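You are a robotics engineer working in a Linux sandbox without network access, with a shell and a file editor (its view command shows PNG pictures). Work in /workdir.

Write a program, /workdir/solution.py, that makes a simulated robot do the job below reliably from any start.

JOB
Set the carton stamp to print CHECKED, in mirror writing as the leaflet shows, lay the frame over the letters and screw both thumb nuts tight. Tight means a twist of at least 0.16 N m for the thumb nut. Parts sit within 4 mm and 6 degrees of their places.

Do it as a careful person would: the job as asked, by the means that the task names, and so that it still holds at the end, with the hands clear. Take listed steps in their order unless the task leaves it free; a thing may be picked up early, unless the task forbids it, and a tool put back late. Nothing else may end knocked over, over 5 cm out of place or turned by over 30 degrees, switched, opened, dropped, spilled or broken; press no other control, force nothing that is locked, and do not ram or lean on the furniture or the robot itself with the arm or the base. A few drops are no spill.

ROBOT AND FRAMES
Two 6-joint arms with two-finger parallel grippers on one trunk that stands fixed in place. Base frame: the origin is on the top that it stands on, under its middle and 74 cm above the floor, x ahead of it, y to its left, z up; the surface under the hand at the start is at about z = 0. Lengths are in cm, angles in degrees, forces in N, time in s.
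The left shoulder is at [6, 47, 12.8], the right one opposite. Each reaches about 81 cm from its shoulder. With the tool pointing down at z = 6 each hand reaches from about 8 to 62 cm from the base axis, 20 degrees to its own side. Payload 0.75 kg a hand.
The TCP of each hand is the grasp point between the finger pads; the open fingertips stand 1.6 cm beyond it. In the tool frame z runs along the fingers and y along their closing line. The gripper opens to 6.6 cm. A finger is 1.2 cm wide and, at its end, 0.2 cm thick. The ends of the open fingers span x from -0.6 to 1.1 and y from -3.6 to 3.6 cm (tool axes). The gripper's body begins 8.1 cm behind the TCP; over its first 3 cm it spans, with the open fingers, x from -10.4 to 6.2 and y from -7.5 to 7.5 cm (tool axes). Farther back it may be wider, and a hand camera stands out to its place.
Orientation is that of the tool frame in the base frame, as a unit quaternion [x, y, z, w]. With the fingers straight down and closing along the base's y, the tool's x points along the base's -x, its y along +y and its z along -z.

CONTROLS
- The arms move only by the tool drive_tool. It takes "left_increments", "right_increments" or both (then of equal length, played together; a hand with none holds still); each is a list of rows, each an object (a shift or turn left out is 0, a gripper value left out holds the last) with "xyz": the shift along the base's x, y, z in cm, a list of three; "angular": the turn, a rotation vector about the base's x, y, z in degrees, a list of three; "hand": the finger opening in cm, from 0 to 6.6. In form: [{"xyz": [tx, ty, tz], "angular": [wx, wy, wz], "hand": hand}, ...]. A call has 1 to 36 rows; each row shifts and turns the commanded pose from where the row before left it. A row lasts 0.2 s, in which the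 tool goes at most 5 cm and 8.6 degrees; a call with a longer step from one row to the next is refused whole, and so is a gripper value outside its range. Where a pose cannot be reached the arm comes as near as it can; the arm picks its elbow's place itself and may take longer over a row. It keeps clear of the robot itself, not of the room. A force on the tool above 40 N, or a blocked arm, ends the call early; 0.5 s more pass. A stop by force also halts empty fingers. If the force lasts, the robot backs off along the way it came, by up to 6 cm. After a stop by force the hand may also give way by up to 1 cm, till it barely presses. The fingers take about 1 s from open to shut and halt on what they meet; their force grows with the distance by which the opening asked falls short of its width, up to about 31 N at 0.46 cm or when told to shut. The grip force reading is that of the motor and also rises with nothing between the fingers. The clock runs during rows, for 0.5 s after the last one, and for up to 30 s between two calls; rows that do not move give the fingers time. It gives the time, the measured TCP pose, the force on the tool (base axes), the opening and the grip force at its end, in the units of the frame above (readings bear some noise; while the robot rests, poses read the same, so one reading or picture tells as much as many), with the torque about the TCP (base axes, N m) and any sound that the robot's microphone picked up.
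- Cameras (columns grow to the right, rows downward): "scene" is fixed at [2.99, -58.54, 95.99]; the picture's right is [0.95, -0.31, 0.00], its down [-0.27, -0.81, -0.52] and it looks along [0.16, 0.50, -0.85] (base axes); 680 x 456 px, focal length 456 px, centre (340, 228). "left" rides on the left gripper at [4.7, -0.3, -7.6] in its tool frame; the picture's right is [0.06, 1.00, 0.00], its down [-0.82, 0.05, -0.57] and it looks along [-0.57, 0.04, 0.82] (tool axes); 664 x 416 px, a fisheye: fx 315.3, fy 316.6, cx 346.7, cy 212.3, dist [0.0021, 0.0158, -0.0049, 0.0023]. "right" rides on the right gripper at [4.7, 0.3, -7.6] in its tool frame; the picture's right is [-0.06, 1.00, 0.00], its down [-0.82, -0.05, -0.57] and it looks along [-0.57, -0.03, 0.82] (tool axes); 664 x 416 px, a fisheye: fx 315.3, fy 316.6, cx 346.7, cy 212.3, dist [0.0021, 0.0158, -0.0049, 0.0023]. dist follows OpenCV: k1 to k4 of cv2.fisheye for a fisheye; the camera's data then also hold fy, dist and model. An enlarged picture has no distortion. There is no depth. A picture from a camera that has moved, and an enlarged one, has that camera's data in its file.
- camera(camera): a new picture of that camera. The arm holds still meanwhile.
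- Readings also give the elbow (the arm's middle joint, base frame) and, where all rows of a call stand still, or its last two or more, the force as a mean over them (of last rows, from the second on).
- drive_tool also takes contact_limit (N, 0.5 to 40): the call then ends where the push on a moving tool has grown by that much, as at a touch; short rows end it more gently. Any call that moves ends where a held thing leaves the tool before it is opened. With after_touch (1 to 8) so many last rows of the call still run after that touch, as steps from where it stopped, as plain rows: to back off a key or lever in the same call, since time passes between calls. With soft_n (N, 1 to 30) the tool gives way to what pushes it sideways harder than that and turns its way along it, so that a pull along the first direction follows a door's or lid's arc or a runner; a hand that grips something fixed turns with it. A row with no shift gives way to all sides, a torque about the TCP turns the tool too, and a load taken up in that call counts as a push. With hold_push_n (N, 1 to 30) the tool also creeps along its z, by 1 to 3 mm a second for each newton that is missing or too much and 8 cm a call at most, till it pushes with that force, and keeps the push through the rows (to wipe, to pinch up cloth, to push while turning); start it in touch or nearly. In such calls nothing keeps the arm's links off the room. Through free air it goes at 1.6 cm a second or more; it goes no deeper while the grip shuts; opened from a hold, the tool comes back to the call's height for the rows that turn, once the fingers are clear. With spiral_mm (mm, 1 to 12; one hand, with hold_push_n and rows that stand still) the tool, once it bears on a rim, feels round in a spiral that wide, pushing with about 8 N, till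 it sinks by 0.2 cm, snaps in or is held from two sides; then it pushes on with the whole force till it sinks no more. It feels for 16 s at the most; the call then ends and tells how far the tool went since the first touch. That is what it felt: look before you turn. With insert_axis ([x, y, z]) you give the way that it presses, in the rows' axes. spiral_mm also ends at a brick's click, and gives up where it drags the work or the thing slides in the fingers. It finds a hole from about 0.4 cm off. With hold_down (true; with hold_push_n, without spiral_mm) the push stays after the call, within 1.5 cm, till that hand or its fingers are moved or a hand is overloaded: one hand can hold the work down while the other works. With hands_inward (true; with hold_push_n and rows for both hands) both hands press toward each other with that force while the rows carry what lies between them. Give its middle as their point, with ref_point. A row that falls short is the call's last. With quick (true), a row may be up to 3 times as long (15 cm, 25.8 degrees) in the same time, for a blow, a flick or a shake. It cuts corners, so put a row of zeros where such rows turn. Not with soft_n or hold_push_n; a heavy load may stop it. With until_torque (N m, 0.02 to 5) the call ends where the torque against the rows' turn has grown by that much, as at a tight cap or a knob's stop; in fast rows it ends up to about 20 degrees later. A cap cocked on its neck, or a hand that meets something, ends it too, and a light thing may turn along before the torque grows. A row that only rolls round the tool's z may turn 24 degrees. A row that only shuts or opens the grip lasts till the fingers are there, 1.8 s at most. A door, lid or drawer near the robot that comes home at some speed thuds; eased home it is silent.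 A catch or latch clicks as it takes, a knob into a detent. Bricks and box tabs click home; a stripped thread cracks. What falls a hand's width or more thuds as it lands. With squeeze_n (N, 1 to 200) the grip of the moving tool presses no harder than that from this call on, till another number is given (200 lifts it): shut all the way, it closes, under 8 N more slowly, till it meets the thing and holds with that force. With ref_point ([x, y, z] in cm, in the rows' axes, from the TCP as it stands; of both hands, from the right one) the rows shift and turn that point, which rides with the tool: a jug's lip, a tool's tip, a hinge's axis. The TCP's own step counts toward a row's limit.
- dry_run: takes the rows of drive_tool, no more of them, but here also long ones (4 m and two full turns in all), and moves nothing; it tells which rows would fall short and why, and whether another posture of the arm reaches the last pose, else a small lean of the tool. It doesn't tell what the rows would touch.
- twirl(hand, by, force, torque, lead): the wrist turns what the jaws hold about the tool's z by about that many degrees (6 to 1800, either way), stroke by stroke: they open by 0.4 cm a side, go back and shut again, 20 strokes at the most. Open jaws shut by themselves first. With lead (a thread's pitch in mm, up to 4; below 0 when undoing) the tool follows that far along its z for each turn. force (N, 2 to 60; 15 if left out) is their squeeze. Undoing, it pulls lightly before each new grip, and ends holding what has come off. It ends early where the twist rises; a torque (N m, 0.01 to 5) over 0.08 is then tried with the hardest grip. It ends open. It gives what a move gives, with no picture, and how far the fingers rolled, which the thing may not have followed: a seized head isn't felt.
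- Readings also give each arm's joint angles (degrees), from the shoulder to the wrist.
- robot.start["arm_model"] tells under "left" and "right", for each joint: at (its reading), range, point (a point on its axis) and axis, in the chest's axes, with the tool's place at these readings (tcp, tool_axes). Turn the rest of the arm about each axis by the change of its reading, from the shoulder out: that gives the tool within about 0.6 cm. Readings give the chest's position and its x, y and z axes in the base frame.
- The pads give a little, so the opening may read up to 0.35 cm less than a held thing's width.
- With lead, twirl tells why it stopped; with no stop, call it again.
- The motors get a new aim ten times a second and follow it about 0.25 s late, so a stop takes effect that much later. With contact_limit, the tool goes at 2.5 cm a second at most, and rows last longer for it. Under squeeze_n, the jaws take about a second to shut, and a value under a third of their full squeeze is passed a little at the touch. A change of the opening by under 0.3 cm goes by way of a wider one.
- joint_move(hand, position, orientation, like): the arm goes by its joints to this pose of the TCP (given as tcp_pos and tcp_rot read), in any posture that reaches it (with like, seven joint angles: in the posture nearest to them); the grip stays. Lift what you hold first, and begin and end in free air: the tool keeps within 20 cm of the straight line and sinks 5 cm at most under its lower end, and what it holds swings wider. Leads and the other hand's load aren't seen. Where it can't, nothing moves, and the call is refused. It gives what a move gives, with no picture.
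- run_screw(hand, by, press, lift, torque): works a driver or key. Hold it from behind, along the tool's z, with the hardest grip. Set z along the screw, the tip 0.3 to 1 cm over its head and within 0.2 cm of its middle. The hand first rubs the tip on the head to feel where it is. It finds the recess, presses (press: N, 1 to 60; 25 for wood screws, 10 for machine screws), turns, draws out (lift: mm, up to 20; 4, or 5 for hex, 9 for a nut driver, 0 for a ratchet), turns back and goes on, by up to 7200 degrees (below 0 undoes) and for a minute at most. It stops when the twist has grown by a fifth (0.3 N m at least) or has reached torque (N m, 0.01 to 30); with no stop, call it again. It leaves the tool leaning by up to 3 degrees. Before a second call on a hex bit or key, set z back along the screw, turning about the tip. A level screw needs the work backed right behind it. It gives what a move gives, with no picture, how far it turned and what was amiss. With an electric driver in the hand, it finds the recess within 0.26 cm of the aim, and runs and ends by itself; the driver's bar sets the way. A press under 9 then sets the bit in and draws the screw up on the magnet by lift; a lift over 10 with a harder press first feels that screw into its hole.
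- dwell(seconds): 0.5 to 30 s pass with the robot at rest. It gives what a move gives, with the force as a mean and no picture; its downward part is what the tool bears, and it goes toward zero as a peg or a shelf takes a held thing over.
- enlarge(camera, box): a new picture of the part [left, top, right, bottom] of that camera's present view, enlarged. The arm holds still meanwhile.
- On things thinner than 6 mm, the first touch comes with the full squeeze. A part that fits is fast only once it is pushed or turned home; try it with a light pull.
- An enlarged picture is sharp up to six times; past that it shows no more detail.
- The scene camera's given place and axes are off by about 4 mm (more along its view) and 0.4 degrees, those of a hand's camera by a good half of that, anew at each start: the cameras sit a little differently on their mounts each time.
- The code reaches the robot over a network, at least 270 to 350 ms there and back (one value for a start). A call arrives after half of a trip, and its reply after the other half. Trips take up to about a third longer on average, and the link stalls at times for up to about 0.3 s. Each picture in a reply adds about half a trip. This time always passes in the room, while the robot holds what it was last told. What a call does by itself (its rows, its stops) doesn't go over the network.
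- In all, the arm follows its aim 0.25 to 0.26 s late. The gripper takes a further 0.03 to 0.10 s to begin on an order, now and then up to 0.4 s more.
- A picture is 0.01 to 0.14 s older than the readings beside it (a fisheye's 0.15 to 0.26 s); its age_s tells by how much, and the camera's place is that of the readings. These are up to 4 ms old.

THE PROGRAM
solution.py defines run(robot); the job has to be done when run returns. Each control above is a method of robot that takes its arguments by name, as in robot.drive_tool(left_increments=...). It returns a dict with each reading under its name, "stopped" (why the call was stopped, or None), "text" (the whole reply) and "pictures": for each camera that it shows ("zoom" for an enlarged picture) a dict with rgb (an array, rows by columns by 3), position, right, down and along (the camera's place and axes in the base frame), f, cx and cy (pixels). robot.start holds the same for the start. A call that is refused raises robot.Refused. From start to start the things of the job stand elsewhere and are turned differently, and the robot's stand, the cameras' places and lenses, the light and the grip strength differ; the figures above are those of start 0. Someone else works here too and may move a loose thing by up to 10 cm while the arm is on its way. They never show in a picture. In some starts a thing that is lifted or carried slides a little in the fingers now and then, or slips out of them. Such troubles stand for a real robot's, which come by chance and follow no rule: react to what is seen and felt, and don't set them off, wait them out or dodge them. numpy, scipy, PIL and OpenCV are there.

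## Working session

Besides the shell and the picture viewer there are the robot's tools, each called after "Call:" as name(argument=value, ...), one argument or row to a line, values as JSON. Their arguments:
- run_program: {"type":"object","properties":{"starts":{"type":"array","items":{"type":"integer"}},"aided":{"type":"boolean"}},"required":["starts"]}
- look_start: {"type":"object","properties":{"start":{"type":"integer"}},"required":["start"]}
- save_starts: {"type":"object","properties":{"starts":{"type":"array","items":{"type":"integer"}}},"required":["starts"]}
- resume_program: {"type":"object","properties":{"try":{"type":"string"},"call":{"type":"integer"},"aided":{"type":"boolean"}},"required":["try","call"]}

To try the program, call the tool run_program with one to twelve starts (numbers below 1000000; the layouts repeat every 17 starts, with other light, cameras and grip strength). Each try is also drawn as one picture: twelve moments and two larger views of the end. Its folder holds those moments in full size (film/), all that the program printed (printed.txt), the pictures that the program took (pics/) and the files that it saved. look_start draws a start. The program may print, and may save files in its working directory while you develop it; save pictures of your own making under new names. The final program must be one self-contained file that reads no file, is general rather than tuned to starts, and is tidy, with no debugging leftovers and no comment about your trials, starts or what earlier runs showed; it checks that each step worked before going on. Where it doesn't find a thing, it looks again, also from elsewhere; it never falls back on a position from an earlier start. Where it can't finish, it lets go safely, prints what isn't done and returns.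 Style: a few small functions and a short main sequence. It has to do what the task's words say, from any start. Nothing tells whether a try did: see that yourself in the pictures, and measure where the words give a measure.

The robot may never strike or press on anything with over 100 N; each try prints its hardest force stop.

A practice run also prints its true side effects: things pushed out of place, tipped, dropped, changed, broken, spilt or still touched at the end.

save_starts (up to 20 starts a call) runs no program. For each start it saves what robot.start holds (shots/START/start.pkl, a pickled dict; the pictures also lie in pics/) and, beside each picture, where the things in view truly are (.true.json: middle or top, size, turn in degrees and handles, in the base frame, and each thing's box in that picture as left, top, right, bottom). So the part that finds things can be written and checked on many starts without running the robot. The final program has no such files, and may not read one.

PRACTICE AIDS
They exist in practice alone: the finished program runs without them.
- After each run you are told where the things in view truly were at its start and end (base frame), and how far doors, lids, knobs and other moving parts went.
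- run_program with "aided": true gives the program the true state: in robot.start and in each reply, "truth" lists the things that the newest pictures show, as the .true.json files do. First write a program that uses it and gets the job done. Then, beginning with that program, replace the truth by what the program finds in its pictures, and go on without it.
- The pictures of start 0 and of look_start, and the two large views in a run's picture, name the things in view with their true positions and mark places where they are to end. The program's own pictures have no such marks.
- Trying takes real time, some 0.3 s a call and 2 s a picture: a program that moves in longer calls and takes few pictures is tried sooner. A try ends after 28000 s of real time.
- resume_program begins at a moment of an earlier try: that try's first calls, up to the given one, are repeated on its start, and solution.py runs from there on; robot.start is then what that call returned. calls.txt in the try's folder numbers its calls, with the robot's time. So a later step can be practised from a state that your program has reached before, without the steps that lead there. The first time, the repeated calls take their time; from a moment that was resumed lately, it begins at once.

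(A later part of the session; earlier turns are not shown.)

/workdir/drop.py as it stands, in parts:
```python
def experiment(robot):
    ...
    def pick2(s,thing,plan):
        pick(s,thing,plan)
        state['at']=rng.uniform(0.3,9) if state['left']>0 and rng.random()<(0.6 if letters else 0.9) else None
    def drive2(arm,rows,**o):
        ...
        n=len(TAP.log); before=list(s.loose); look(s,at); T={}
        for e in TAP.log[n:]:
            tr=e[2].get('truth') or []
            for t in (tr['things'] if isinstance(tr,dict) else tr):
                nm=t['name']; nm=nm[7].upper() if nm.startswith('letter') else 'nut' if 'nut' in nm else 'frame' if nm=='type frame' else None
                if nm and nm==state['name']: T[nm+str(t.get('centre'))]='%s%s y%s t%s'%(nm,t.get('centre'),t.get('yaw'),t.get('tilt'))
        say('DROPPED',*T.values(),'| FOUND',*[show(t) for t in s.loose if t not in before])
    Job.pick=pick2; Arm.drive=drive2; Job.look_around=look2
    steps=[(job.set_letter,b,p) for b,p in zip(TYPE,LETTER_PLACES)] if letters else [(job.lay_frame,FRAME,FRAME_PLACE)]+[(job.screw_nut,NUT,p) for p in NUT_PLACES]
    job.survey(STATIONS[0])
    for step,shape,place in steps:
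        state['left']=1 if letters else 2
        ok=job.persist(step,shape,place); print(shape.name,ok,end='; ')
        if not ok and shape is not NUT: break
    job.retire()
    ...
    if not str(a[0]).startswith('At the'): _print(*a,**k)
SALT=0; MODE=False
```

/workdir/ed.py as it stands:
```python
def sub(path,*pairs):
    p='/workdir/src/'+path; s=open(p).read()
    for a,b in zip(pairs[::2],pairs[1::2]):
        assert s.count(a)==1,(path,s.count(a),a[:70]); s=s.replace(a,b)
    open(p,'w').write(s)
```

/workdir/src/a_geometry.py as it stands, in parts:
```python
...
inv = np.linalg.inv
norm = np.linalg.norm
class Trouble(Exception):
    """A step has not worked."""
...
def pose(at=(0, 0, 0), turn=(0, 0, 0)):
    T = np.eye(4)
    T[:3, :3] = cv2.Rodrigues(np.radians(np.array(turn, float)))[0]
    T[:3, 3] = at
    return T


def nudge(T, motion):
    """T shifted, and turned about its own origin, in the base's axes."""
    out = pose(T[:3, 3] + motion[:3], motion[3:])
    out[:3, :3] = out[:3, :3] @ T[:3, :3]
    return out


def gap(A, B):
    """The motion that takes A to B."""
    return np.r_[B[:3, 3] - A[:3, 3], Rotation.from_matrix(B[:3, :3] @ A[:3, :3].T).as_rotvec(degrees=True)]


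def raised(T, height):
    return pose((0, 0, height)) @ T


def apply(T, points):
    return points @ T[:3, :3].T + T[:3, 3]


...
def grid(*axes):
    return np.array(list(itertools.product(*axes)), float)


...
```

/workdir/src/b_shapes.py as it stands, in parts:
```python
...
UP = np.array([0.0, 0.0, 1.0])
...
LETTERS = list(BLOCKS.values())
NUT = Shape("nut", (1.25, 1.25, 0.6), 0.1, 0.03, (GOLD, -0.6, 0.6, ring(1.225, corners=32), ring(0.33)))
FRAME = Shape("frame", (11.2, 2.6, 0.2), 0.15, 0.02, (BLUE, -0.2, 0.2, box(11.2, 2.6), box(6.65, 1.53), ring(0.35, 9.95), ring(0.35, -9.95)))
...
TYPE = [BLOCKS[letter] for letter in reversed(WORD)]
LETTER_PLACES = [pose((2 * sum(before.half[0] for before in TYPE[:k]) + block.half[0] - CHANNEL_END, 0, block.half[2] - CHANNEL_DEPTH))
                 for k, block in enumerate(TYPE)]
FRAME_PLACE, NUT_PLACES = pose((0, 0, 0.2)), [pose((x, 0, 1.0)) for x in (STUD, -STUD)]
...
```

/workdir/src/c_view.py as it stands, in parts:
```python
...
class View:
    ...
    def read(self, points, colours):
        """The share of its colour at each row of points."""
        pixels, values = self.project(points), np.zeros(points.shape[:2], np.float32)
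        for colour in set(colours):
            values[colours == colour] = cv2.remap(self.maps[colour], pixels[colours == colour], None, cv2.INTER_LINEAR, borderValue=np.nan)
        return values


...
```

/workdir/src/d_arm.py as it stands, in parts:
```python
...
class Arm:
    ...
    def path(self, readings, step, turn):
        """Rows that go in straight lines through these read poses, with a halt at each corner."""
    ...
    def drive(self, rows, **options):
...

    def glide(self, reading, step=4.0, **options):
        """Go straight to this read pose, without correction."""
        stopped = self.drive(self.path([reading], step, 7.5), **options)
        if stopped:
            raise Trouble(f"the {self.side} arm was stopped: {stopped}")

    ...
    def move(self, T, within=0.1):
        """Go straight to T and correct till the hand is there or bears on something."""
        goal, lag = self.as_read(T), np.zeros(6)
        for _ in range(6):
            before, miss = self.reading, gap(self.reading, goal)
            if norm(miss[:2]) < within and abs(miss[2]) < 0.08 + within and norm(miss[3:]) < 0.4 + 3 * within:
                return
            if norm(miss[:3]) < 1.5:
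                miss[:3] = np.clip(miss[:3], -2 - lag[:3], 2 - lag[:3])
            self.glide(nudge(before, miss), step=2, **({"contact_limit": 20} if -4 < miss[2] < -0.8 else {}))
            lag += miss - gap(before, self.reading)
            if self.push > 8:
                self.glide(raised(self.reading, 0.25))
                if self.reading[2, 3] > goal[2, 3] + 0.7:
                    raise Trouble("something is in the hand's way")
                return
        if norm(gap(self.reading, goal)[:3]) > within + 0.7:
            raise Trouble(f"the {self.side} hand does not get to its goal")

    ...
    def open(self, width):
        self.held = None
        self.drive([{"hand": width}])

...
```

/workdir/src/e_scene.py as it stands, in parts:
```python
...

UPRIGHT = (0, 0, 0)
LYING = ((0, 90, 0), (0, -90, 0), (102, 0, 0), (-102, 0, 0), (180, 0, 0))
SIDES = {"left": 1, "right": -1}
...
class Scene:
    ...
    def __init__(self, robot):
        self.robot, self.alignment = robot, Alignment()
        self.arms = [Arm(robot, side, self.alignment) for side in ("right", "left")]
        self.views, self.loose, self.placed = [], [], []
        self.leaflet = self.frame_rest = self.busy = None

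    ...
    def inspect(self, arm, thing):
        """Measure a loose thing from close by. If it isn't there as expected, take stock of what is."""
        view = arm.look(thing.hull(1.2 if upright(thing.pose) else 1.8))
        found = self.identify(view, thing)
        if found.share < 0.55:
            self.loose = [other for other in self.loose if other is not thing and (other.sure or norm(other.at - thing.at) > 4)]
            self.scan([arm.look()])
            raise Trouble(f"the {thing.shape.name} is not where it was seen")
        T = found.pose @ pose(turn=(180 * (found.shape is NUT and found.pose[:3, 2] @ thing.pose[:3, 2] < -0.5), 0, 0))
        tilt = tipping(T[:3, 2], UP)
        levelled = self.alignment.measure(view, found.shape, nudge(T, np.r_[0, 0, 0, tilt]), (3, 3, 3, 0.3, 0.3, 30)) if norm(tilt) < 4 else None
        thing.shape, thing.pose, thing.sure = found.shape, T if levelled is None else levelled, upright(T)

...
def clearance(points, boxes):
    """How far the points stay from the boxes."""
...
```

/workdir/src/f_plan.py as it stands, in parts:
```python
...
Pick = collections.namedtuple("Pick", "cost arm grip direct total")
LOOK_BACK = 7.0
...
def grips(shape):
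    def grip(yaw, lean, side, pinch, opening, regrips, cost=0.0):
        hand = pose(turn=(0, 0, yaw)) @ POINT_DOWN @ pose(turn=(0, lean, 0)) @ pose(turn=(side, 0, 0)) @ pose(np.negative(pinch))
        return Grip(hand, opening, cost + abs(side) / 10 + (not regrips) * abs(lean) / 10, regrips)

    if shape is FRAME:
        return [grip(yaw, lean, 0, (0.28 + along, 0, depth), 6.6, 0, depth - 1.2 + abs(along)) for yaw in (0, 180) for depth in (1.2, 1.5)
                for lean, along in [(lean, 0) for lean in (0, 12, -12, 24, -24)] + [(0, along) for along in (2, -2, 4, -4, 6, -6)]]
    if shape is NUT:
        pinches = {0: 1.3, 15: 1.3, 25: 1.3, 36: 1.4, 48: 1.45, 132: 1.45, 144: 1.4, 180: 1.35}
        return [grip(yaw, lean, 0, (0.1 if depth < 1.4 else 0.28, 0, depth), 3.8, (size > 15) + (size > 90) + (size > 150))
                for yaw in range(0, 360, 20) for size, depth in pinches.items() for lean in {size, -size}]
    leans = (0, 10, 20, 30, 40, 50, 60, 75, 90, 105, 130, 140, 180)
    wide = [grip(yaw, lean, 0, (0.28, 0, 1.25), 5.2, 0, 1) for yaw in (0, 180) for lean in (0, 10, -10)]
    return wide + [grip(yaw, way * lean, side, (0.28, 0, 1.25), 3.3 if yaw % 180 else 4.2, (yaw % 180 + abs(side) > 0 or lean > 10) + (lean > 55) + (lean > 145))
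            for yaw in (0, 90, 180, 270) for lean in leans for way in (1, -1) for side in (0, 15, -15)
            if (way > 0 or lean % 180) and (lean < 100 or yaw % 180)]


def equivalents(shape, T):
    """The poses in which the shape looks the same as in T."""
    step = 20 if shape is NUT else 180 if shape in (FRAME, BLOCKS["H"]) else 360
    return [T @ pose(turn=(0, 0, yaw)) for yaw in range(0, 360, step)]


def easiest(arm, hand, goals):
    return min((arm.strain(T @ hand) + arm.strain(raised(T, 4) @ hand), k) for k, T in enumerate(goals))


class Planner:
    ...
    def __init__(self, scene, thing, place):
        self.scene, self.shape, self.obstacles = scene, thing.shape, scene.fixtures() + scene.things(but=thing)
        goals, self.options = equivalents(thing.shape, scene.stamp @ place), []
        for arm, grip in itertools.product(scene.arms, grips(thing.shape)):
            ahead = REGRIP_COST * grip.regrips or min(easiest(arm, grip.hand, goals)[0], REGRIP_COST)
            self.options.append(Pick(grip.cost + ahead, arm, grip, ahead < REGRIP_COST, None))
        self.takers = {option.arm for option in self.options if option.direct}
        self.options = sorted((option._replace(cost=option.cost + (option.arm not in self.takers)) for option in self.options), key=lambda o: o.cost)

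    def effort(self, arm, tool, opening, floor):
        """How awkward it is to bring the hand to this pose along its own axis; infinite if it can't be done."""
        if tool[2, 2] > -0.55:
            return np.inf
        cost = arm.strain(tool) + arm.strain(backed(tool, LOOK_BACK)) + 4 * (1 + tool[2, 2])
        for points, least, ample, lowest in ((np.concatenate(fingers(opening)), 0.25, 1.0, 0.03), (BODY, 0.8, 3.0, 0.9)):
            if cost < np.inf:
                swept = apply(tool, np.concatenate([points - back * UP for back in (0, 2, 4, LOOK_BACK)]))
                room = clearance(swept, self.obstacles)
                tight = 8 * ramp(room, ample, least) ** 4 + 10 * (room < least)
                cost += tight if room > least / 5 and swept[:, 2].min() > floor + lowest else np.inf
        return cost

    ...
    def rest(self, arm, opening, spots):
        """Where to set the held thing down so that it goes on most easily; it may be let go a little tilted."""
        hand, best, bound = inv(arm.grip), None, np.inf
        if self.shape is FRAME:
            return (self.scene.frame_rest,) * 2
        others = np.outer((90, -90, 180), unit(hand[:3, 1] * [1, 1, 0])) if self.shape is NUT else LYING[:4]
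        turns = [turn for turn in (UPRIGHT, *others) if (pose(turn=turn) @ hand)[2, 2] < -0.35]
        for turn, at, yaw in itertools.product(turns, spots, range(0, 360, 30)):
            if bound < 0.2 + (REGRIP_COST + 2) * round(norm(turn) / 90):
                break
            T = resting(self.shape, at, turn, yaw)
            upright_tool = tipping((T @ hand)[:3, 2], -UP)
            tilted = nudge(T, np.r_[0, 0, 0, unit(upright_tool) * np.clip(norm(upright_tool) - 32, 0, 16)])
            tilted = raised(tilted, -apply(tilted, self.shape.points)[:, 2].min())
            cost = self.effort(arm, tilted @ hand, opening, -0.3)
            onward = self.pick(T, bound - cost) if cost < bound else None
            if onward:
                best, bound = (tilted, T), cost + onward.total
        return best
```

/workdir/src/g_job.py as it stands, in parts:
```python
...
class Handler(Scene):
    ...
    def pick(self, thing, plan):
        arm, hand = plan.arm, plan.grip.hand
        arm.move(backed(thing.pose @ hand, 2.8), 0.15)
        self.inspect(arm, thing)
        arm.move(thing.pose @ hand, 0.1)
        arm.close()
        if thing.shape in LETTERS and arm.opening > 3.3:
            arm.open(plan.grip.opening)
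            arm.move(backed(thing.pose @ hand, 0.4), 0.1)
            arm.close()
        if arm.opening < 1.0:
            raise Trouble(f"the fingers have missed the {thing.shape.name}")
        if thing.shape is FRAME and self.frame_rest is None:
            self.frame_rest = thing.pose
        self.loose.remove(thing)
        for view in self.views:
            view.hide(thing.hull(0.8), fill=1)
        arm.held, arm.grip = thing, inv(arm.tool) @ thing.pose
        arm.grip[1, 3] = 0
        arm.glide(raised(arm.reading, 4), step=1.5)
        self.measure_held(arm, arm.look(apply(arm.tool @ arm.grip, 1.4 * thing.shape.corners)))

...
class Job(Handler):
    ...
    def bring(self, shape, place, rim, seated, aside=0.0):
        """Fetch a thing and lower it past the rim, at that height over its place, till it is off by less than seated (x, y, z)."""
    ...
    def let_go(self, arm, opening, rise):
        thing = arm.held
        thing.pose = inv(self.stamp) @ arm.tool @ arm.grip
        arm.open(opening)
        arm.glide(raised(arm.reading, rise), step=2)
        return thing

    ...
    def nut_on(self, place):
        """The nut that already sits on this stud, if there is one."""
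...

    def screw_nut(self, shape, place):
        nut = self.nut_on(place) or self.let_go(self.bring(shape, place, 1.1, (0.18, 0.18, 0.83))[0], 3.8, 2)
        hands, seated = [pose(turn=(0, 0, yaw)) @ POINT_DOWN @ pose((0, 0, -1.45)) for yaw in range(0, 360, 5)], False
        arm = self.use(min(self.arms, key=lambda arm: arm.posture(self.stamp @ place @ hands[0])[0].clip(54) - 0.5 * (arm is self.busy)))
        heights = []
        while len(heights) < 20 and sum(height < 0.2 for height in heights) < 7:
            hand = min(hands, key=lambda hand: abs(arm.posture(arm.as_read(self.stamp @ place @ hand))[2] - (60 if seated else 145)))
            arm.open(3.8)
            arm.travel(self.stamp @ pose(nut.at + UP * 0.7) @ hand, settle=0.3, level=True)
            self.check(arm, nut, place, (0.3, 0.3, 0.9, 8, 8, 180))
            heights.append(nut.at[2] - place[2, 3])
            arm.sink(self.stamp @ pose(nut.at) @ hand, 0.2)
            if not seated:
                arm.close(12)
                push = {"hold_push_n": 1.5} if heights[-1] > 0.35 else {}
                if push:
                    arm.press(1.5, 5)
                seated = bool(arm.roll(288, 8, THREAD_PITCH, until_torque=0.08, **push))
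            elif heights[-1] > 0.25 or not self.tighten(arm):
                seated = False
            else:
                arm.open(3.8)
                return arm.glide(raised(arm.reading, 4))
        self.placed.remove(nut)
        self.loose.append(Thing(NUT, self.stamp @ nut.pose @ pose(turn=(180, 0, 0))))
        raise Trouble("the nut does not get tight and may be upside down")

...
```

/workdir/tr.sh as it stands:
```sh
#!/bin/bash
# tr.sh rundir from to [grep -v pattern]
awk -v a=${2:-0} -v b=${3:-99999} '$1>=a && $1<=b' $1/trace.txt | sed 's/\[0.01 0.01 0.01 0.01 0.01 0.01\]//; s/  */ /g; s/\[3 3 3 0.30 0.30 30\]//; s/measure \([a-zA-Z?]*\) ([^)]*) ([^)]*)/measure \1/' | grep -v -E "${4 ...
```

```bash
cd /workdir && cat > e.py <<'F'
from ed import sub
sub('d_arm.py','''            self.glide(nudge(before, miss), step=2, **({"contact_limit": 20} if -4 < miss[2] < -0.8 else {}))
            lag += miss - gap(before, self.reading)
            if self.push > 8:
                self.glide(raised(self.reading, 0.25))
                if self.reading[2, 3] > goal[2, 3] + 0.7:
''','''            stopped = self.drive(self.path([nudge(before, miss)], 2, 7.5), **({"contact_limit": 20} if -4 < miss[2] < -0.8 else {}))
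            lag += miss - gap(before, self.reading)
            if stopped or self.push > 8:
                self.glide(raised(self.reading, 0.25))
                if self.reading[2, 3] > goal[2, 3] + 0.7 or norm(gap(self.reading, goal)[:2]) > within + 1:
''',
'''    def glide(self, reading, step=4.0, **options):
        """Go straight to this read pose, without correction."""
        stopped = self.drive(self.path([reading], step, 7.5), **options)''','''    def glide(self, reading, step=4.0):
        """Go straight to this read pose, without correction."""
        stopped = self.drive(self.path([reading], step, 7.5))''')
sub('f_plan.py','''        return [grip(yaw, lean, 0, (0.28 + along, 0, depth), 6.6, 0, depth - 1.2 + abs(along)) for yaw in (0, 180) for depth in (1.2, 1.5)
                for lean, along in [(lean, 0) for lean in (0, 12, -12, 24, -24)] + [(0, along) for along in (2, -2, 4, -4, 6, -6)]]
''','''        middle = [grip(yaw, lean, 0, (0.28, 0, depth), 6.6, 0, depth - 1.2) for yaw, lean, depth in grid((0, 180), (0, 12, -12, 24, -24), (1.2, 1.5))]
        off_middle = [grip(yaw, 0, 0, (0.28 + x, 0, 1.5), 6.6, 1, abs(x)) for yaw, x in grid((0, 180), (2, -2, 4, -4))]
        ends = [grip(yaw, lean, 0, (0.28, y, 1.5 + abs(lean) / 95), 6.0, 1, 3) for yaw, lean, y in grid((90, 270), (0, 25, -25, 40, -40), (8.9, -8.9))]
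        return middle + off_middle + ends
''',
'''            self.options.append(Pick(''','''            if thing.shape is FRAME and grip.regrips:
                ahead += easiest(arm, grip.hand, scene.frame_rests or [thing.pose])[0]
            self.options.append(Pick(''',
'''                swept = apply(tool, np.concatenate([points - back * UP for back in (0, 2, 4, LOOK_BACK)]))
                room = clearance(swept, self.obstacles)
''','''                room = clearance(apply(tool, np.concatenate([points - back * UP for back in (0.3, 2, 4, LOOK_BACK)])), self.obstacles)
''','swept[:, 2].min() > floor','apply(tool, points)[:, 2].min() > floor',
'return (self.scene.frame_rest,) * 2','return (self.scene.frame_rests[easiest(arm, hand, self.scene.frame_rests)[1]],) * 2')
sub('e_scene.py','''        self.views, self.loose, self.placed = [], [], []
        self.leaflet = self.frame_rest = self.busy = None''','''        self.views, self.loose, self.placed, self.frame_rests = [], [], [], []
        self.leaflet = self.busy = None''')
sub('g_job.py','''        if thing.shape is FRAME and self.frame_rest is None:
            self.frame_rest = thing.pose
''','''        if thing.shape is FRAME and not self.frame_rests:
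            self.frame_rests = equivalents(FRAME, thing.pose)
''','arm.grip[1, 3] = 0','arm.grip[1, 3] = inv(hand)[1, 3]',
'''    def screw_nut(self, shape, place):
        nut = self.nut_on(place) or self.let_go(self.bring(shape, place, 1.1, (0.18, 0.18, 0.83))[0], 3.8, 2)
''','''    def start_nut(self, place):
        """Set a nut on its stud. One that slides right down is upside down and will not take the thread."""
        arm, place = self.bring(NUT, place, 1.1, (0.18, 0.18, 0.83))
        if gap(self.stamp @ place, arm.tool @ arm.grip)[2] < 0.2:
            arm.grip = arm.grip @ OVERTURNED
            arm.glide(raised(arm.reading, 3), step=1)
            raise Trouble("the nut is upside down")
        return self.let_go(arm, 3.8, 2)

    def screw_nut(self, shape, place):
        nut = self.nut_on(place) or self.start_nut(place)
''','nut.pose @ pose(turn=(180, 0, 0))','nut.pose @ OVERTURNED')
sub('e_scene.py','''UPRIGHT = (0, 0, 0)
''','''UPRIGHT, OVERTURNED = (0, 0, 0), pose(turn=(180, 0, 0))
''','''        T = found.pose @ pose(turn=(180 * (found.shape is NUT and found.pose[:3, 2] @ thing.pose[:3, 2] < -0.5), 0, 0))
''','''        T = found.pose @ OVERTURNED if found.shape is NUT and found.pose[:3, 2] @ thing.pose[:3, 2] < -0.5 else found.pose
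''')
F
python3 e.py; grep -n "glide(.*contact\|glide(.*\*\*" src/*.py
python3 - <<'F'
s=open('/workdir/drop.py').read()
s=s.replace("""steps=[(job.set_letter,b,p) for b,p in zip(TYPE,LETTER_PLACES)] if letters else [(job.lay_frame,FRAME,FRAME_PLACE)]+[(job.screw_nut,NUT,p) for p in NUT_PLACES]""",
"""steps=[(job.set_letter,b,p) for b,p in zip(TYPE,LETTER_PLACES)]+[(job.lay_frame,FRAME,FRAME_PLACE)] if letters else [(job.lay_frame,FRAME,FRAME_PLACE)]+[(job.screw_nut,NUT,p) for p in NUT_PLACES]""")
s=s.replace("state['left']=1 if letters else 2","state['left']=2 if shape is FRAME or not letters else 1")
s=s.replace("rng.random()<(0.6 if letters else 0.9)","rng.random()<(0.7 if thing.shape in LETTERS else 0.95)")
s=s.replace("SALT=0; MODE=False","SALT=0; MODE=True")
open('/workdir/drop.py','w').write(s)
F
python3 build.py drop.py
```

```text
1468 lines
```

Call:
run_program(
  starts=[6,9,12,16],
  aided=true,
)

```text
start 6: the program ran to its end; ended at 1536 s after 850 calls; force stops 0; side effects: none; picture: runs/023_start6/film.png
truly, at the start (base frame, cm): letter d block middle [17.5, 2.6, 1.3], turned -86.0 degrees; letter e block middle [44.9, -6.1, 1.3], turned -93.0 degrees; letter k block middle [30.6, 28.2, 1.7], turned -77.0 degrees; letter c block middle [49.0, 9.2, 1.3], turned -53.0 degrees; letter e block middle [39.1, -6.2, 1.3], turned -49.0 degrees; letter h block middle [22.2, 22.8, 1.3], turned 118.0 degrees; letter c block middle [41.3, -16.5, 1.3], turned -25.0 degrees; type frame middle [39.4, -46.7, 1.6], turned -127.0 degrees; thumb nut middle [20.7, -18.5, 0.6], turned 72.0 degrees; thumb nut middle [39.4, -23.4, 0.6], turned -89.0 degrees; carton stamp middle [30.0, -15.0, 5.8], turned -90.0 degrees; letter a block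 middle [35.3, 10.2, 1.7], turned -91.0 degrees; type tray middle [31.8, 18.0, 0.5], turned -89.0 degrees; stamp leaflet middle [61.3, -16.8, 13.3], turned -95.0 degrees; frame rest middle [39.4, -46.7, 0.7], turned -127.0 degrees
truly, at the end (base frame, cm): letter d block middle [30.1, -9.4, 9.8], turned -90.0 degrees; letter e block middle [30.1, -11.2, 9.8], turned -90.0 degrees; letter k block middle [30.0, -13.0, 9.8], turned -90.0 degrees; letter c block middle [30.0, -20.3, 9.8], turned -91.0 degrees; letter e block middle [30.0, -16.5, 9.8], turned -90.0 degrees; letter h block middle [30.0, -18.4, 9.8], turned -90.0 degrees; letter c block middle [30.0, -14.8, 9.8], turned -90.0 degrees; type frame middle [29.3, -14.9, 10.6], turned -89.0 degrees; thumb nut middle [20.7, -18.5, 0.6], turned 72.0 degrees; thumb nut middle [39.4, -23.4, 0.6], turned -89.0 degrees; frame rest middle [39.4, -46.7, 0.7], turned -127.0 degrees; carton stamp middle [30.0, -15.0, 5.8], turned -90.0 degrees; type tray middle [31.8, 18.3, 0.5], turned -89.0 degrees; letter a block middle [35.2, 10.6, 1.7], turned -90.0 degrees
D True; E True; K True; C True; E True; H True; C True; frame False; calls 848 pics 178 sim 1536 real 1973 cpu 483 troubles 12

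start 9: the program ran to its end; ended at 1886 s after 1018 calls; force stops 1, the hardest at 42 N; side effects: type stamp is still touched; picture: runs/023_start9/film.png
truly, at the start (base frame, cm): letter d block middle [47.5, 14.4, 1.3], turned -114.0 degrees; letter e block middle [17.3, -16.4, 1.3], turned -91.0 degrees; letter k block middle [31.7, 15.4, 1.7], turned 84.0 degrees; letter c block middle [44.5, -2.1, 1.3], turned 162.0 degrees; letter e block middle [20.0, 6.2, 1.3], turned 17.0 degrees; letter h block middle [32.9, 35.4, 1.3], turned -149.0 degrees; letter c block middle [9.9, 30.6, 1.3], turned -148.0 degrees; type frame middle [42.2, -31.4, 1.6], turned -103.0 degrees; thumb nut middle [22.8, -37.8, 0.6], turned 6.0 degrees; thumb nut middle [21.4, -27.9, 0.6], turned -44.0 degrees; carton stamp middle [30.0, -10.0, 5.8], turned -90.0 degrees; type tray middle [32.6, 18.7, 0.5], turned -90.0 degrees; letter a block middle [36.0, 10.9, 1.7], turned -92.0 degrees; frame rest middle [42.2, -31.4, 0.7], turned -103.0 degrees; stamp leaflet middle [62.4, -16.5, 13.3], turned -83.0 degrees
truly, at the end (base frame, cm): letter d block middle [18.4, -42.1, 29.6], turned 0.0 degrees; letter e block middle [25.0, -42.1, 32.4], turned 0.0 degrees; letter k block middle [21.7, -42.1, 31.0], turned 0.0 degrees; letter c block middle [28.4, -42.1, 33.8], turned 0.0 degrees; letter e block middle [20.1, -42.1, 30.3], turned 0.0 degrees; letter h block middle [26.7, -42.1, 33.1], turned 0.0 degrees; letter c block middle [23.4, -42.1, 31.7], turned 0.0 degrees; type frame middle [23.7, -42.1, 31.2], turned 0.0 degrees; thumb nut middle [22.8, -37.8, 0.6], turned 6.0 degrees; thumb nut middle [21.4, -27.9, 0.6], turned -44.0 degrees; carton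 stamp middle [25.1, -42.2, 28.0], turned 0.0 degrees; frame rest middle [41.9, -32.0, 0.7], turned -103.0 degrees; type tray middle [32.6, 18.7, 0.5], turned -90.0 degrees; letter a block middle [36.0, 10.9, 1.7], turned -92.0 degrees
D True; E True; K True; C True; E True; H True; C True; frame False; calls 1018 pics 203 sim 1886 real 2361 cpu 530 troubles 11

start 12: the program ran to its end; ended at 1467 s after 760 calls; force stops 0; side effects: none; picture: runs/023_start12/film.png
truly, at the start (base frame, cm): letter d block middle [44.4, -8.2, 1.3], turned -176.0 degrees; letter e block middle [21.0, 36.4, 1.3], turned 69.0 degrees; letter k block middle [53.1, 16.2, 1.3], turned -107.0 degrees; letter c block middle [49.6, 29.9, 1.3], turned -27.0 degrees; letter e block middle [13.7, 25.4, 1.3], turned -34.0 degrees; letter h block middle [9.0, 12.3, 1.3], turned -125.0 degrees; letter c block middle [48.9, -2.4, 1.3], turned 128.0 degrees; type frame middle [39.3, -35.3, 1.6], turned -96.0 degrees; thumb nut middle [30.8, -30.0, 0.6], turned 36.0 degrees; thumb nut middle [50.3, -38.2, 0.6], turned -5.0 degrees; carton stamp middle [30.0, -10.0, 5.8], turned -90.0 degrees; letter a block middle [36.3, 11.7, 1.7], turned -92.0 degrees; type tray middle [33.0, 19.5, 0.5], turned -90.0 degrees; frame rest middle [39.3, -35.3, 0.7], turned -96.0 degrees; stamp leaflet middle [63.8, -8.7, 13.3], turned -93.0 degrees
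truly, at the end (base frame, cm): letter d block middle [30.0, -4.4, 9.8], turned -90.0 degrees; letter e block middle [30.0, -6.2, 9.8], turned -90.0 degrees; letter k block middle [30.0, -8.0, 9.8], turned -90.0 degrees; letter c block middle [30.0, -9.8, 9.8], turned -90.0 degrees; letter e block middle [30.0, -11.6, 9.8], turned -90.0 degrees; letter h block middle [30.0, -13.5, 9.8], turned -90.0 degrees; letter c block middle [52.7, -4.8, 0.9], turned -31.0 degrees; type frame middle [39.3, -35.3, 1.6], turned -96.0 degrees; thumb nut middle [30.8, -30.0, 0.6], turned 36.0 degrees; thumb nut middle [50.3, -38.2, 0.6], turned -5.0 degrees; frame rest middle [39.3, -35.3, 0.7], turned -96.0 degrees; type tray middle [33.0, 19.5, 0.5], turned -90.0 degrees; carton stamp middle [30.0, -10.0, 5.8], turned -90.0 degrees; letter a block middle [36.3, 11.7, 1.7], turned -92.0 degrees
D True; E True; K True; C True; E True; H True; C False; calls 760 pics 174 sim 1466 real 2274 cpu 918 troubles 14

start 16: the program ran to its end; ended at 1200 s after 571 calls; force stops 0; side effects: none; picture: runs/023_start16/film.png
truly, at the start (base frame, cm): letter d block middle [31.8, -3.5, 1.3], turned 91.0 degrees; letter e block middle [22.2, 23.5, 1.7], turned -24.0 degrees; letter k block middle [35.7, 27.6, 1.3], turned 70.0 degrees; letter c block middle [27.0, 29.2, 1.7], turned 0.0 degrees; letter e block middle [31.4, 1.5, 1.3], turned -59.0 degrees; letter h block middle [33.7, 7.7, 1.3], turned 158.0 degrees; letter c block middle [6.8, 14.2, 1.3], turned 139.0 degrees; type frame middle [25.7, -40.3, 1.6], turned -121.0 degrees; thumb nut middle [32.9, -23.8, 0.6], turned 64.0 degrees; thumb nut middle [14.0, -26.5, 0.6], turned 81.0 degrees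; carton stamp middle [20.0, -10.0, 5.8], turned -90.0 degrees; letter a block middle [26.3, 11.7, 1.7], turned -92.0 degrees; type tray middle [23.0, 19.5, 0.5], turned -90.0 degrees; stamp leaflet middle [51.6, -9.7, 13.3], turned -76.0 degrees; frame rest middle [25.7, -40.3, 0.7], turned -121.0 degrees
truly, at the end (base frame, cm): letter d block middle [20.0, -4.4, 9.8], turned -90.0 degrees; letter e block middle [20.1, -6.2, 9.8], turned -90.0 degrees; letter k block middle [20.0, -8.0, 9.8], turned -90.0 degrees; letter c block middle [27.0, 29.2, 1.7], turned 0.0 degrees; letter e block middle [20.1, -11.6, 9.8], turned -90.0 degrees; letter h block middle [14.4, 3.1, 1.0], turned 68.0 degrees; letter c block middle [20.1, -9.8, 9.8], turned -90.0 degrees; type frame middle [25.7, -40.3, 1.6], turned -121.0 degrees; thumb nut middle [32.9, -23.8, 0.6], turned 64.0 degrees; thumb nut middle [14.0, -26.5, 0.6], turned 81.0 degrees; frame rest middle [25.7, -40.3, 0.7], turned -121.0 degrees; type tray middle [23.0, 19.5, 0.5], turned -90.0 degrees; carton stamp middle [20.0, -10.0, 5.8], turned -90.0 degrees; letter a block middle [26.3, 11.7, 1.7], turned -92.0 degrees
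D True; E True; K True; C True; E True; H False; calls 571 pics 123 sim 1200 real 1476 cpu 365 troubles 10
```

```bash
cd /workdir; cat > tt.sh <<'F'
#!/bin/bash
./tr.sh $1 ${2:-28} ${3:-9999} "measure|move|read_letter|sink|observe|reaches|> find|recover|> approach|> lay|roll|> screw|press|close|< set_|> set_l|< lay${4:+|$4}" 400 | sed 's/<bound method.*>> //; s/<function.*> //; s/([^)]*) \[[^]]*\] = None//; s/= None//' | cut -c1-190
F
chmod +x tt.sh; for s in 6 9; do echo == $s; ./tt.sh runs/023_start$s 28 9999 'inspect|< approach|check|< find' ; done
```

```text
== 6
 50 89.7 INJECT D (30.23 -10.21 14.03 y-89.8 t179.2)
 50 89.7 ! set_letter injected slip
 57 100.8 recognise [ 26.35 -24.37 1.8 ] D 0 = nofit #55
 57 100.8 recognise [ 50.98 -18.17 1.8 ] D 0 = D(51.98 -17.00 2.43 y-69.9 t48.6) sh0.25 bl0.00 seen1.00 #55
 57 100.8 recognise [ 30.17 -11.85 10.9 ] D 9.10 = D(30.25 -11.97 9.74 y-89.0 t91.2) sh0.76 bl0.45 seen1.00 #55
 57 100.8 recognise [ 30.03 -11.79 10.9 ] D 9.10 = D(30.19 -11.73 9.58 y-77.9 t94.4) sh0.84 bl0.82 seen1.00 #57
 57 100.8 DROPPED D[30.0, -11.6, 9.5] y90.0 t90 | FOUND D(30.19 -11.73 9.58 y-77.9 t94.4)
 78 152.5 > set_down right (-5.56 0.00 0.75 y0.0 t0.0)
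 80 155.3 ! set_down the D has slipped out of the fingers
 80 155.3 ! set_letter the D has slipped out of the fingers
 87 166.7 recognise [ 26.19 -24.74 1.8 ] D 0 = D(25.46 -26.08 1.62 y-78.6 t153.6) sh0.20 bl0.00 seen0.84 #85
 87 166.7 recognise [ 51.08 -18.93 1.8 ] D 0 = D(51.91 -18.10 2.41 y-69.4 t48.8) sh0.11 bl0.00 seen1.00 #85
 87 166.7 recognise [ 30.09 -11.23 10.9 ] D 9.10 = D(30.15 -11.09 9.78 y49.8 t101.4) sh0.74 bl0.53 seen1.00 #85
 87 166.7 recognise [ 29.98 -11.28 10.9 ] D 9.10 = D(30.00 -10.86 9.73 y110.0 t99.9) sh0.75 bl0.83 seen1.00 #87
 87 166.7 DROPPED D[29.9, -10.8, 9.5] y87.0 t90 | FOUND D(30.00 -10.86 9.73 y110.0 t99.9)
 109 221.8 > set_down right (-5.56 0.00 0.75 y0.0 t0.0)
 142 270.4 > set_down right (-5.56 0.00 0.75 y0.0 t0.0)
 227 394.5 INJECT E (30.42 -12.45 14.13 y90.6 t169.3)
 227 394.5 ! set_letter injected slip
 234 406.2 DROPPED E[29.3, -12.6, 10.2] y-127.0 t12 E[39.1, -6.2, 1.3] y-49.0 t0 | FOUND E(29.73 -12.82 10.09 y-128.5 t1.8)
 239 419.2 recognise [ 29.73 -12.82 10.09] E 8.71 = E(30.18 -13.14 9.74 y-128.6 t9.0) sh0.69 bl0.82 seen1.00 #239
 305 507.9 > set_down left (-2.01 0.00 0.75 y0.0 t0.0)
 312 521.8 INJECT K (15.81 -5.79 4.25 y-119.9 t179.2)
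 312 521.8 ! set_down injected slip
 312 521.8 ! set_letter injected slip
 320 537.2 DROPPED K[15.6, -6.1, 1.3] y59.0 t0 | FOUND K(15.78 -6.57 1.20 y58.3 t1.3)
 436 697.4 > set_down right (1.51 0.00 0.75 y0.0 t0.0)
 439 712.5 SOUND ['heard: thud']
 441 715.2 INJECT E (14.46 -7.58 19.64 y31.5 t150.4)
 441 715.2 ! set_down injected slip
 441 715.2 ! set_letter injected slip
 448 729.1 recognise [ 7.99 -11.51 1.8 ] E 0 = E(7.72 -11.38 0.32 y-164.1 t93.5) sh0.90 bl0.83 seen1.00 #448
 448 729.1 DROPPED E[30.1, -11.2, 9.8] y-90.0 t0 E[7.7, -10.9, 0.8] y48.0 t90 | FOUND E(7.72 -11.38 0.32 y-164.1 t93.5)
 453 741.6 recognise [ 7.72 -11.38 0.32] E -0.58 = E(8.08 -10.99 1.59 y-127.4 t88.2) sh0.82 bl0.92 seen1.00 #453
 473 780.5 > set_down right (1.51 0.00 0.75 y0.0 t0.0)
 547 892.5 > set_down left (3.35 0.00 0.75 y0.0 t0.0)
 572 938.7 INJECT H (16.10 -6.22 5.34 y-121.3 t178.5)
 572 938.7 ! set_letter injected slip
 580 950.0 DROPPED H[15.5, -5.9, 1.3] y58.0 t0 | FOUND H(15.81 -6.35 1.18 y59.6 t0.4)
 651 1048.3 > set_down left (5.26 0.00 0.75 y0.0 t0.0)
 722 1152.3 INJECT frame (30.71 -17.13 19.14 y97.9 t177.4)
 722 1152.3 ! lay_frame injected slip
 729 1164.0 recognise [ 42.54 -16.65 1.9 ] frame 0.80 = frame(42.29 -17.81 0.69 y59.0 t1.8) sh0.98 bl0.98 seen0.82 #729
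 729 1164.0 DROPPED frame[41.8, -17.9, 1.0] y58.0 t175 | FOUND frame(42.29 -17.81 0.69 y59.0 t1.8)
 748 1197.0 INJECT frame (30.07 -15.60 14.83 y91.0 t167.2)
 748 1197.0 ! lay_frame injected slip
 755 1209.1 recognise [ 31.09 -13.8 1.9 ] frame 0.80 = frame(30.15 -21.77 10.78 y113.4 t46.7) sh0.33 bl0.41 seen1.00 #753
 755 1209.1 recognise [28.98 -8.14 1.9 ] frame 0.80 = frame(29.68 -8.48 10.16 y88.0 t36.3) sh0.39 bl0.47 seen1.00 #755
 755 1209.1 recognise [ 29.07 -15.22 11. ] frame 9.90 = frame(28.93 -20.80 19.65 y135.9 t69.9) sh0.68 bl0.76 seen0.97 #753
 755 1209.1 recognise [ 28.92 -12.4 11. ] frame 9.90 = frame(29.43 -15.58 11.45 y91.1 t35.2) sh0.78 bl0.86 seen0.84 #755
 755 1209.1 DROPPED frame[29.3, -14.9, 10.6] y-89.0 t150 | FOUND frame(29.43 -15.58 11.45 y91.1 t35.2)
 759 1242.9 ! approach the frame is out of reach
 759 1242.9 ! lay_frame the frame is out of reach
 766 1255.1 recognise [29.54 -8.8 1.9 ] frame 0.80 = frame(29.43 -8.54 9.29 y86.2 t37.2) sh0.47 bl0.55 seen0.72 #766
 766 1255.1 recognise [ 32.67 -22.25 1.9 ] frame 0.80 = frame(29.88 -21.83 9.51 y109.5 t67.1) sh0.41 bl0.49 seen0.88 #764
 766 1255.1 recognise [ 28.01 -12.73 11. ] frame 9.90 = nofit #766
 766 1255.1 recognise [ 28.41 -21.1 11. ] frame 9.90 = frame(28.80 -14.85 11.92 y90.0 t54.1) sh0.80 bl0.88 seen0.73 #764
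 766 1255.1 DROPPED frame[29.3, -14.9, 10.6] y-89.0 t150 | FOUND frame(28.80 -14.85 11.92 y90.0 t54.1)
 771 1290.8 recognise [ 28.8 -14.85 11.92] frame 9.22 = frame(30.62 -16.18 10.29 y88.7 t29.9) sh0.79 bl0.87 seen0.73 #771
 779 1312.6 ! approach the frame is out of reach
 779 1312.6 ! lay_frame the frame is out of reach
 786 1324.8 recognise [29.59 -8.97 1.9 ] frame 0.80 = nofit #786
 786 1324.8 recognise [ 32.82 -22.81 1.9 ] frame 0.80 = frame(36.35 -18.55 0.80 y91.1 t0.8) sh0.35 bl0.35 seen0.90 #784
 786 1324.8 recognise [ 28.06 -12.9 11. ] frame 9.90 = frame(28.41 -11.91 15.35 y95.1 t26.3) sh0.42 bl0.50 seen0.70 #786
 786 1324.8 recognise [ 28.56 -21.55 11. ] frame 9.90 = frame(29.35 -17.15 11.31 y90.6 t4.5) sh0.72 bl0.72 seen0.80 #784
 786 1324.8 DROPPED frame[29.3, -14.9, 10.6] y-89.0 t150 | FOUND frame(29.35 -17.15 11.31 y90.6 t4.5)
 790 1362.6 recognise [ 29.35 -17.15 11.31] frame 10.70 = frame(29.80 -16.00 19.31 y105.5 t76.7) sh0.68 bl0.76 seen0.76 #790
 794 1379.0 recognise [ 29.8 -16. 19.31] frame 9.56 = nofit #794
 795 1379.0 ! approach the frame is not where it was seen
 795 1379.0 ! lay_frame the frame is not where it was seen
 802 1398.6 recognise [ 28.01 -21.08 1.9 ] frame 0.80 = frame(29.71 -19.27 11.30 y86.7 t63.1) sh0.35 bl0.43 seen0.75 #802
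 802 1398.6 DROPPED frame[29.3, -14.9, 10.6] y-89.0 t150 | FOUND
 829 1462.6 recognise [ 26.34 -25.66 1.9 ] frame 0.80 = frame(26.52 -23.68 2.44 y89.6 t17.8) sh0.52 bl0.60 seen0.78 #815
 829 1462.6 recognise [ 28.78 -13.1 1.9 ] frame 0.80 = frame(28.87 -6.23 11.16 y94.0 t61.4) sh0.25 bl0.33 seen1.00 #829
 829 1462.6 recognise [ 31.02 -17.12 1.9 ] frame 0.80 = nofit #815
 829 1462.6 recognise [ 34.29 -12.07 1.9 ] frame 0.80 = frame(28.16 -11.54 11.28 y-174.0 t70.5) sh0.49 bl0.57 seen0.98 #829
 829 1462.6 recognise [ 34.92 -23.49 1.9 ] frame 0.80 = frame(34.20 -16.83 5.54 y77.9 t39.9) sh0.47 bl0.55 seen0.86 #815
 829 1462.6 recognise [34.51 0. 1.9 ] frame 0.80 = frame(28.96 -7.95 11.55 y127.9 t56.4) sh0.26 bl0.34 seen0.72 #815
 829 1462.6 recognise [ 28.95 -22.2 11. ] frame 9.90 = frame(28.59 -17.20 13.91 y90.6 t51.0) sh0.70 bl0.78 seen1.00 #815
 829 1462.6 survey [[8 6 60] [28 4 90] [40 14 120] [44 36 0] [27 38 0] [9 26 150]] = True A(35.67 9.63 1.40 y-92.1 t1.3) nut(39.61 -23.31 0.65 y-140.3 t2.1) nut(21.21 -18.75 0.54 y99.6 t1.9)
 834 1503.4 recognise [ 28.59 -17.2 13.91] frame 10.83 = frame(30.35 -16.37 10.30 y89.0 t25.9) sh0.81 bl0.89 seen0.84 #834
 846 1528.7 ! approach the frame is out of reach
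 846 1528.7 ! lay_frame the frame is out of reach
== 9
 53 95.0 INJECT D (30.08 -4.84 15.04 y-90.4 t169.4)
 53 95.0 ! set_letter injected slip
 60 110.3 recognise [22.77 -5.95 1.8 ] D 0 = nofit #58
 60 110.3 recognise [25.82 -8.24 1.8 ] D 0 = nofit #58
 60 110.3 recognise [ 48.22 -17.49 1.8 ] D 0 = D(49.42 -17.98 0.77 y-167.5 t90.7) sh0.58 bl0.60 seen1.00 #60
 60 110.3 recognise [ 47.92 -17.51 1.5 ] D 0 = D(49.39 -17.96 0.79 y-166.8 t90.6) sh0.58 bl0.60 seen1.00 #60
 60 110.3 DROPPED D[49.3, -17.9, 1.0] y-171.0 t90 | FOUND
 88 193.9 recognise [ 39.31 -31.75 1.8 ] D 0 = D(40.46 -30.92 2.06 y163.7 t52.4) sh0.35 bl0.22 seen1.00 #74
 88 193.9 recognise [38.38 15.52 1.8 ] D 0 = nofit #88
 88 193.9 recognise [22.9 -5.83 1.8 ] D 0 = nofit #88
 88 193.9 recognise [26.15 -8.22 1.8 ] D 0 = nofit #88
 88 193.9 recognise [25. -9.39 1.8 ] D 0 = nofit #88
 88 193.9 recognise [31.33 6.93 1.8 ] D 0 = nofit #88
 88 193.9 recognise [ 49.25 -17.71 1.8 ] D 0 = D(49.34 -17.54 1.53 y80.9 t101.9) sh0.67 bl0.69 seen1.00 #74
 88 193.9 survey [[8 6 60] [28 4 90] [40 14 120] [44 36 0] [27 38 0] [9 26 150]] = True frame(42.07 -31.10 1.49 y76.4 t1.3) A(36.16 10.99 1.61 y-91.5 t0.8) E(20.15 6.19 1.22 y16.4 t0.7) E(17
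 94 238.9 recognise [ 49.34 -17.54 1.53] D -0.07 = D(49.07 -17.69 1.16 y62.5 t89.9) sh0.86 bl0.65 seen1.00 #94
 110 259.9 > set_down right (-5.56 0.00 0.75 y0.0 t0.0)
 143 312.4 > set_down right (-5.56 0.00 0.75 y0.0 t0.0)
 220 423.3 SOUND ['heard: thud']
 222 426.5 INJECT E (29.71 -6.34 19.11 y-90.3 t179.3)
 222 426.5 ! set_letter injected slip
 229 437.8 recognise [ 19.01 -12.51 1.8 ] E 0 = E(18.65 -12.40 1.11 y-15.7 t72.6) sh0.70 bl0.00 seen1.00 #229
 229 437.8 DROPPED E[18.9, -12.6, 0.8] y-14.0 t90 E[20.0, 6.2, 1.3] y17.0 t0 | FOUND E(18.65 -12.40 1.11 y-15.7 t72.6)
 295 539.0 > set_down left (-2.01 0.00 0.75 y0.0 t0.0)
 321 582.9 INJECT K (15.38 0.26 19.30 y-118.7 t178.6)
 321 582.9 ! set_letter injected slip
 328 593.0 recognise [19.08 -1.88 1.8 ] K 0 = K(19.08 -1.65 0.78 y-88.6 t89.0) sh0.79 bl0.00 seen1.00 #328
 328 593.0 recognise [19.19 -1.83 1.8 ] K 0 = K(19.26 -1.62 1.34 y-166.6 t98.8) sh0.67 bl0.00 seen1.00 #326
 328 593.0 DROPPED K[19.1, -1.8, 0.9] y-29.0 t90 | FOUND K(19.08 -1.65 0.78 y-88.6 t89.0)
 342 637.5 > set_down left (-2.01 0.00 0.75 y0.0 t0.0)
 416 757.5 > set_down right (-0.20 0.00 0.75 y0.0 t0.0)
 423 772.5 INJECT C (15.31 -0.18 4.29 y120.1 t170.6)
 423 772.5 ! set_down injected slip
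 423 772.5 ! set_letter injected slip
 431 786.3 recognise [17.39 0.75 1.8 ] C 0 = C(17.50 1.01 1.21 y-85.0 t97.9) sh0.62 bl0.00 seen1.00 #431
 431 786.3 recognise [17.38 0.84 1.8 ] C 0 = C(17.67 0.98 0.68 y176.1 t87.6) sh0.73 bl0.00 seen1.00 #429
 431 786.3 DROPPED C[17.6, 0.9, 0.9] y144.0 t90 C[9.9, 30.6, 1.3] y-148.0 t0 | FOUND C(17.67 0.98 0.68 y176.1 t87.6)
 444 837.0 > set_down left (-0.20 0.00 0.75 y0.0 t0.0)
 512 941.0 recognise [ 18.77 -12.33 0.79] E -0.08 = E(18.64 -12.07 0.78 y20.3 t91.6) sh0.81 bl0.79 seen1.00 #512
 513 945.4 STOPPED drive_tool stopped in row 6 (right hand): the force on the tool changed by as much as was asked; the commanded pose now lies on the row's line, as far along as the tool go
 514 946.4 ! set_letter something is in the hand's way
 522 961.0 DROPPED C[17.6, 0.9, 0.9] y144.0 t90 C[30.1, -9.8, 9.8] y-90.0 t0 | FOUND
 534 983.1 > set_down right (1.51 0.00 0.75 y0.0 t0.0)
 568 1042.2 INJECT E (29.88 -11.74 14.56 y-90.0 t179.7)
 568 1042.2 ! set_letter injected slip
 575 1054.1 DROPPED E[30.1, -12.4, 9.8] y-90.0 t0 E[30.1, -6.2, 9.8] y-90.0 t0 | FOUND E(29.98 -12.25 10.03 y-86.8 t1.7)
 640 1149.5 > set_down left (3.35 0.00 0.75 y0.0 t0.0)
 677 1211.5 INJECT H (29.84 -13.97 14.31 y-90.1 t179.3)
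 677 1211.5 ! set_letter injected slip
 684 1223.2 DROPPED H[30.0, -14.0, 10.1] y81.0 t14 | FOUND H(29.91 -14.06 10.20 y80.7 t3.8)
 736 1300.6 recognise [17.67 0.98 0.68] C -0.28 = C(17.49 0.80 0.81 y123.7 t92.7) sh0.85 bl0.71 seen1.00 #736
 759 1329.6 > set_down right (5.26 0.00 0.75 y0.0 t0.0)
 797 1388.7 > set_down right (5.26 0.00 0.75 y0.0 t0.0)
 829 1446.5 INJECT C (29.88 -15.67 14.05 y-90.3 t179.6)
 829 1446.5 ! set_letter injected slip
 836 1458.2 recognise [ 29.86 -23.66 1.8 ] C 0 = nofit #836
 836 1458.2 recognise [50.57 -4.49 1.8 ] C 0 = C(51.14 -4.25 2.23 y-171.6 t77.4) sh0.37 bl0.00 seen1.00 #834
 836 1458.2 recognise [ 30.06 -23.29 1.5 ] C 0 = nofit #836
 836 1458.2 recognise [ 46.78 -24.61 1.5 ] C 0 = C(45.90 -22.56 1.89 y-12.9 t106.4) sh0.41 bl0.59 seen1.00 #836
 836 1458.2 recognise [ 27.33 -20.88 10.6 ] C 9.10 = C(27.69 -19.55 10.78 y-177.1 t158.8) sh0.65 bl0.00 seen1.00 #834
 836 1458.2 DROPPED C[29.9, -15.6, 10.1] y-90.0 t30 C[30.0, -9.8, 9.8] y-90.0 t0 | FOUND D(29.81 -14.98 10.51 y89.1 t0.6)
 840 1496.4 recognise [ 29.81 -14.98 10.51] D 9.13 = D(29.82 -15.41 10.19 y116.0 t92.1) sh0.61 bl0.70 seen1.00 #840
 840 1496.4 recognise [ 29.81 -14.98 10.51] C 9.13 = C(29.81 -15.63 10.08 y-90.2 t29.4) sh0.82 bl0.92 seen1.00 #840
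 908 1603.4 INJECT frame (30.04 -9.64 13.98 y-90.1 t178.7)
 908 1603.4 ! lay_frame injected slip
 915 1615.2 recognise [ 32.18 -11.22 1.9 ] frame 0.80 = frame(33.72 -14.43 1.19 y90.1 t1.5) sh0.41 bl0.41 seen1.00 #913
 915 1615.2 recognise [29.91 -2.16 1.9 ] frame 0.80 = frame(30.16 -2.19 9.76 y84.0 t33.1) sh0.39 bl0.47 seen1.00 #915
 915 1615.2 recognise [ 29.72 -11.55 11. ] frame 9.90 = frame(29.48 -9.77 12.82 y90.0 t16.8) sh0.80 bl0.88 seen0.89 #913
 915 1615.2 recognise [29.69 -6.37 11. ] frame 9.90 = frame(29.83 -10.16 11.37 y89.8 t0.6) sh0.91 bl0.91 seen0.83 #915
 915 1615.2 DROPPED frame[30.0, -10.4, 11.1] y-90.0 t2 | FOUND frame(29.83 -10.16 11.37 y89.8 t0.6)
 940 1674.4 INJECT frame (30.00 -9.00 14.20 y-90.2 t178.5)
 940 1674.4 ! lay_frame injected slip
 947 1686.1 recognise [ 30.97 -11.41 1.9 ] frame 0.80 = nofit #945
 947 1686.1 recognise [29.71 -2.87 1.9 ] frame 0.80 = frame(33.64 -6.32 9.41 y86.6 t52.4) sh0.39 bl0.47 seen0.79 #947
 947 1686.1 recognise [ 28.84 -11.47 11. ] frame 9.90 = frame(28.92 -9.29 12.16 y90.1 t51.2) sh0.58 bl0.66 seen0.88 #945
 947 1686.1 recognise [29.6 -6.75 11. ] frame 9.90 = frame(29.77 -9.81 11.91 y90.6 t26.9) sh0.63 bl0.71 seen0.82 #947
 947 1686.1 DROPPED frame[29.9, -9.9, 9.3] y-90.0 t0 | FOUND
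 974 1766.7 recognise [30.48 0.68 1.9 ] frame 0.80 = frame(29.58 -3.20 9.74 y89.8 t53.1) sh0.35 bl0.43 seen0.72 #960
 974 1766.7 recognise [31.03 -7.53 1.9 ] frame 0.80 = nofit #974
 974 1766.7 recognise [27.39 -8.48 1.9 ] frame 0.80 = frame(30.42 -12.55 11.26 y64.6 t64.5) sh0.51 bl0.59 seen0.83 #960
 974 1766.7 recognise [ 32.56 -13.53 1.9 ] frame 0.80 = frame(27.08 -13.36 9.63 y92.1 t53.3) sh0.41 bl0.49 seen0.95 #960
 974 1766.7 recognise [ 35.3 -20.9 1.9] frame 0.80 = frame(35.07 -15.60 3.19 y92.6 t63.7) sh0.46 bl0.54 seen0.83 #960
 974 1766.7 recognise [30.05 -3.06 11. ] frame 9.90 = frame(29.96 -9.00 11.40 y90.5 t19.0) sh0.75 bl0.83 seen1.00 #974
 974 1766.7 survey [[8 6 60] [28 4 90] [40 14 120] [44 36 0] [27 38 0] [9 26 150]] = True A(36.16 10.99 1.61 y-91.5 t0.8) nut(21.55 -27.81 0.10 y80.2 t1.9) nut(23.07 -37.64 0.11 y-179.6 t0.8
 979 1807.3 recognise [29.96 -9. 11.4 ] frame 10.08 = frame(29.64 -9.86 8.98 y89.8 t1.2) sh0.81 bl0.81 seen0.81 #979
 983 1812.7 recognise [29.6 -9.84 8.92] frame 8.71 = frame(29.80 -9.86 9.28 y90.4 t0.4) sh0.58 bl0.58 seen0.74 #983
 994 1841.5 ! lay_frame the stamp is not seen where it should be
 994 1841.5 > set_down right (0.00 0.00 0.20 y0.0 t0.0)
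 999 1857.2 ! set_down something is in the hand's way
 999 1857.2 > set_down right (0.00 0.00 0.20 y0.0 t0.0)
1002 1861.4 ! set_down something is in the hand's way
1002 1861.4 > set_down right (0.00 0.00 0.20 y0.0 t0.0)
1004 1864.9 STOPPED drive_tool stopped in row 3 (right hand): the force on the tool changed by as much as was asked; the commanded pose now lies on the row's line, as far along as the tool g
1005 1866.0 ! set_down something is in the hand's way
1005 1866.0 > set_down right (0.00 0.00 0.20 y0.0 t0.0)
1009 1871.5 ! set_down something is in the hand's way
1009 1871.5 > set_down right (0.00 0.00 0.20 y0.0 t0.0)
1012 1875.7 ! set_down something is in the hand's way
1012 1875.7 > set_down right (0.00 0.00 0.00 y0.0 t0.0)
1015 1879.7 ! set_down something is in the hand's way
```

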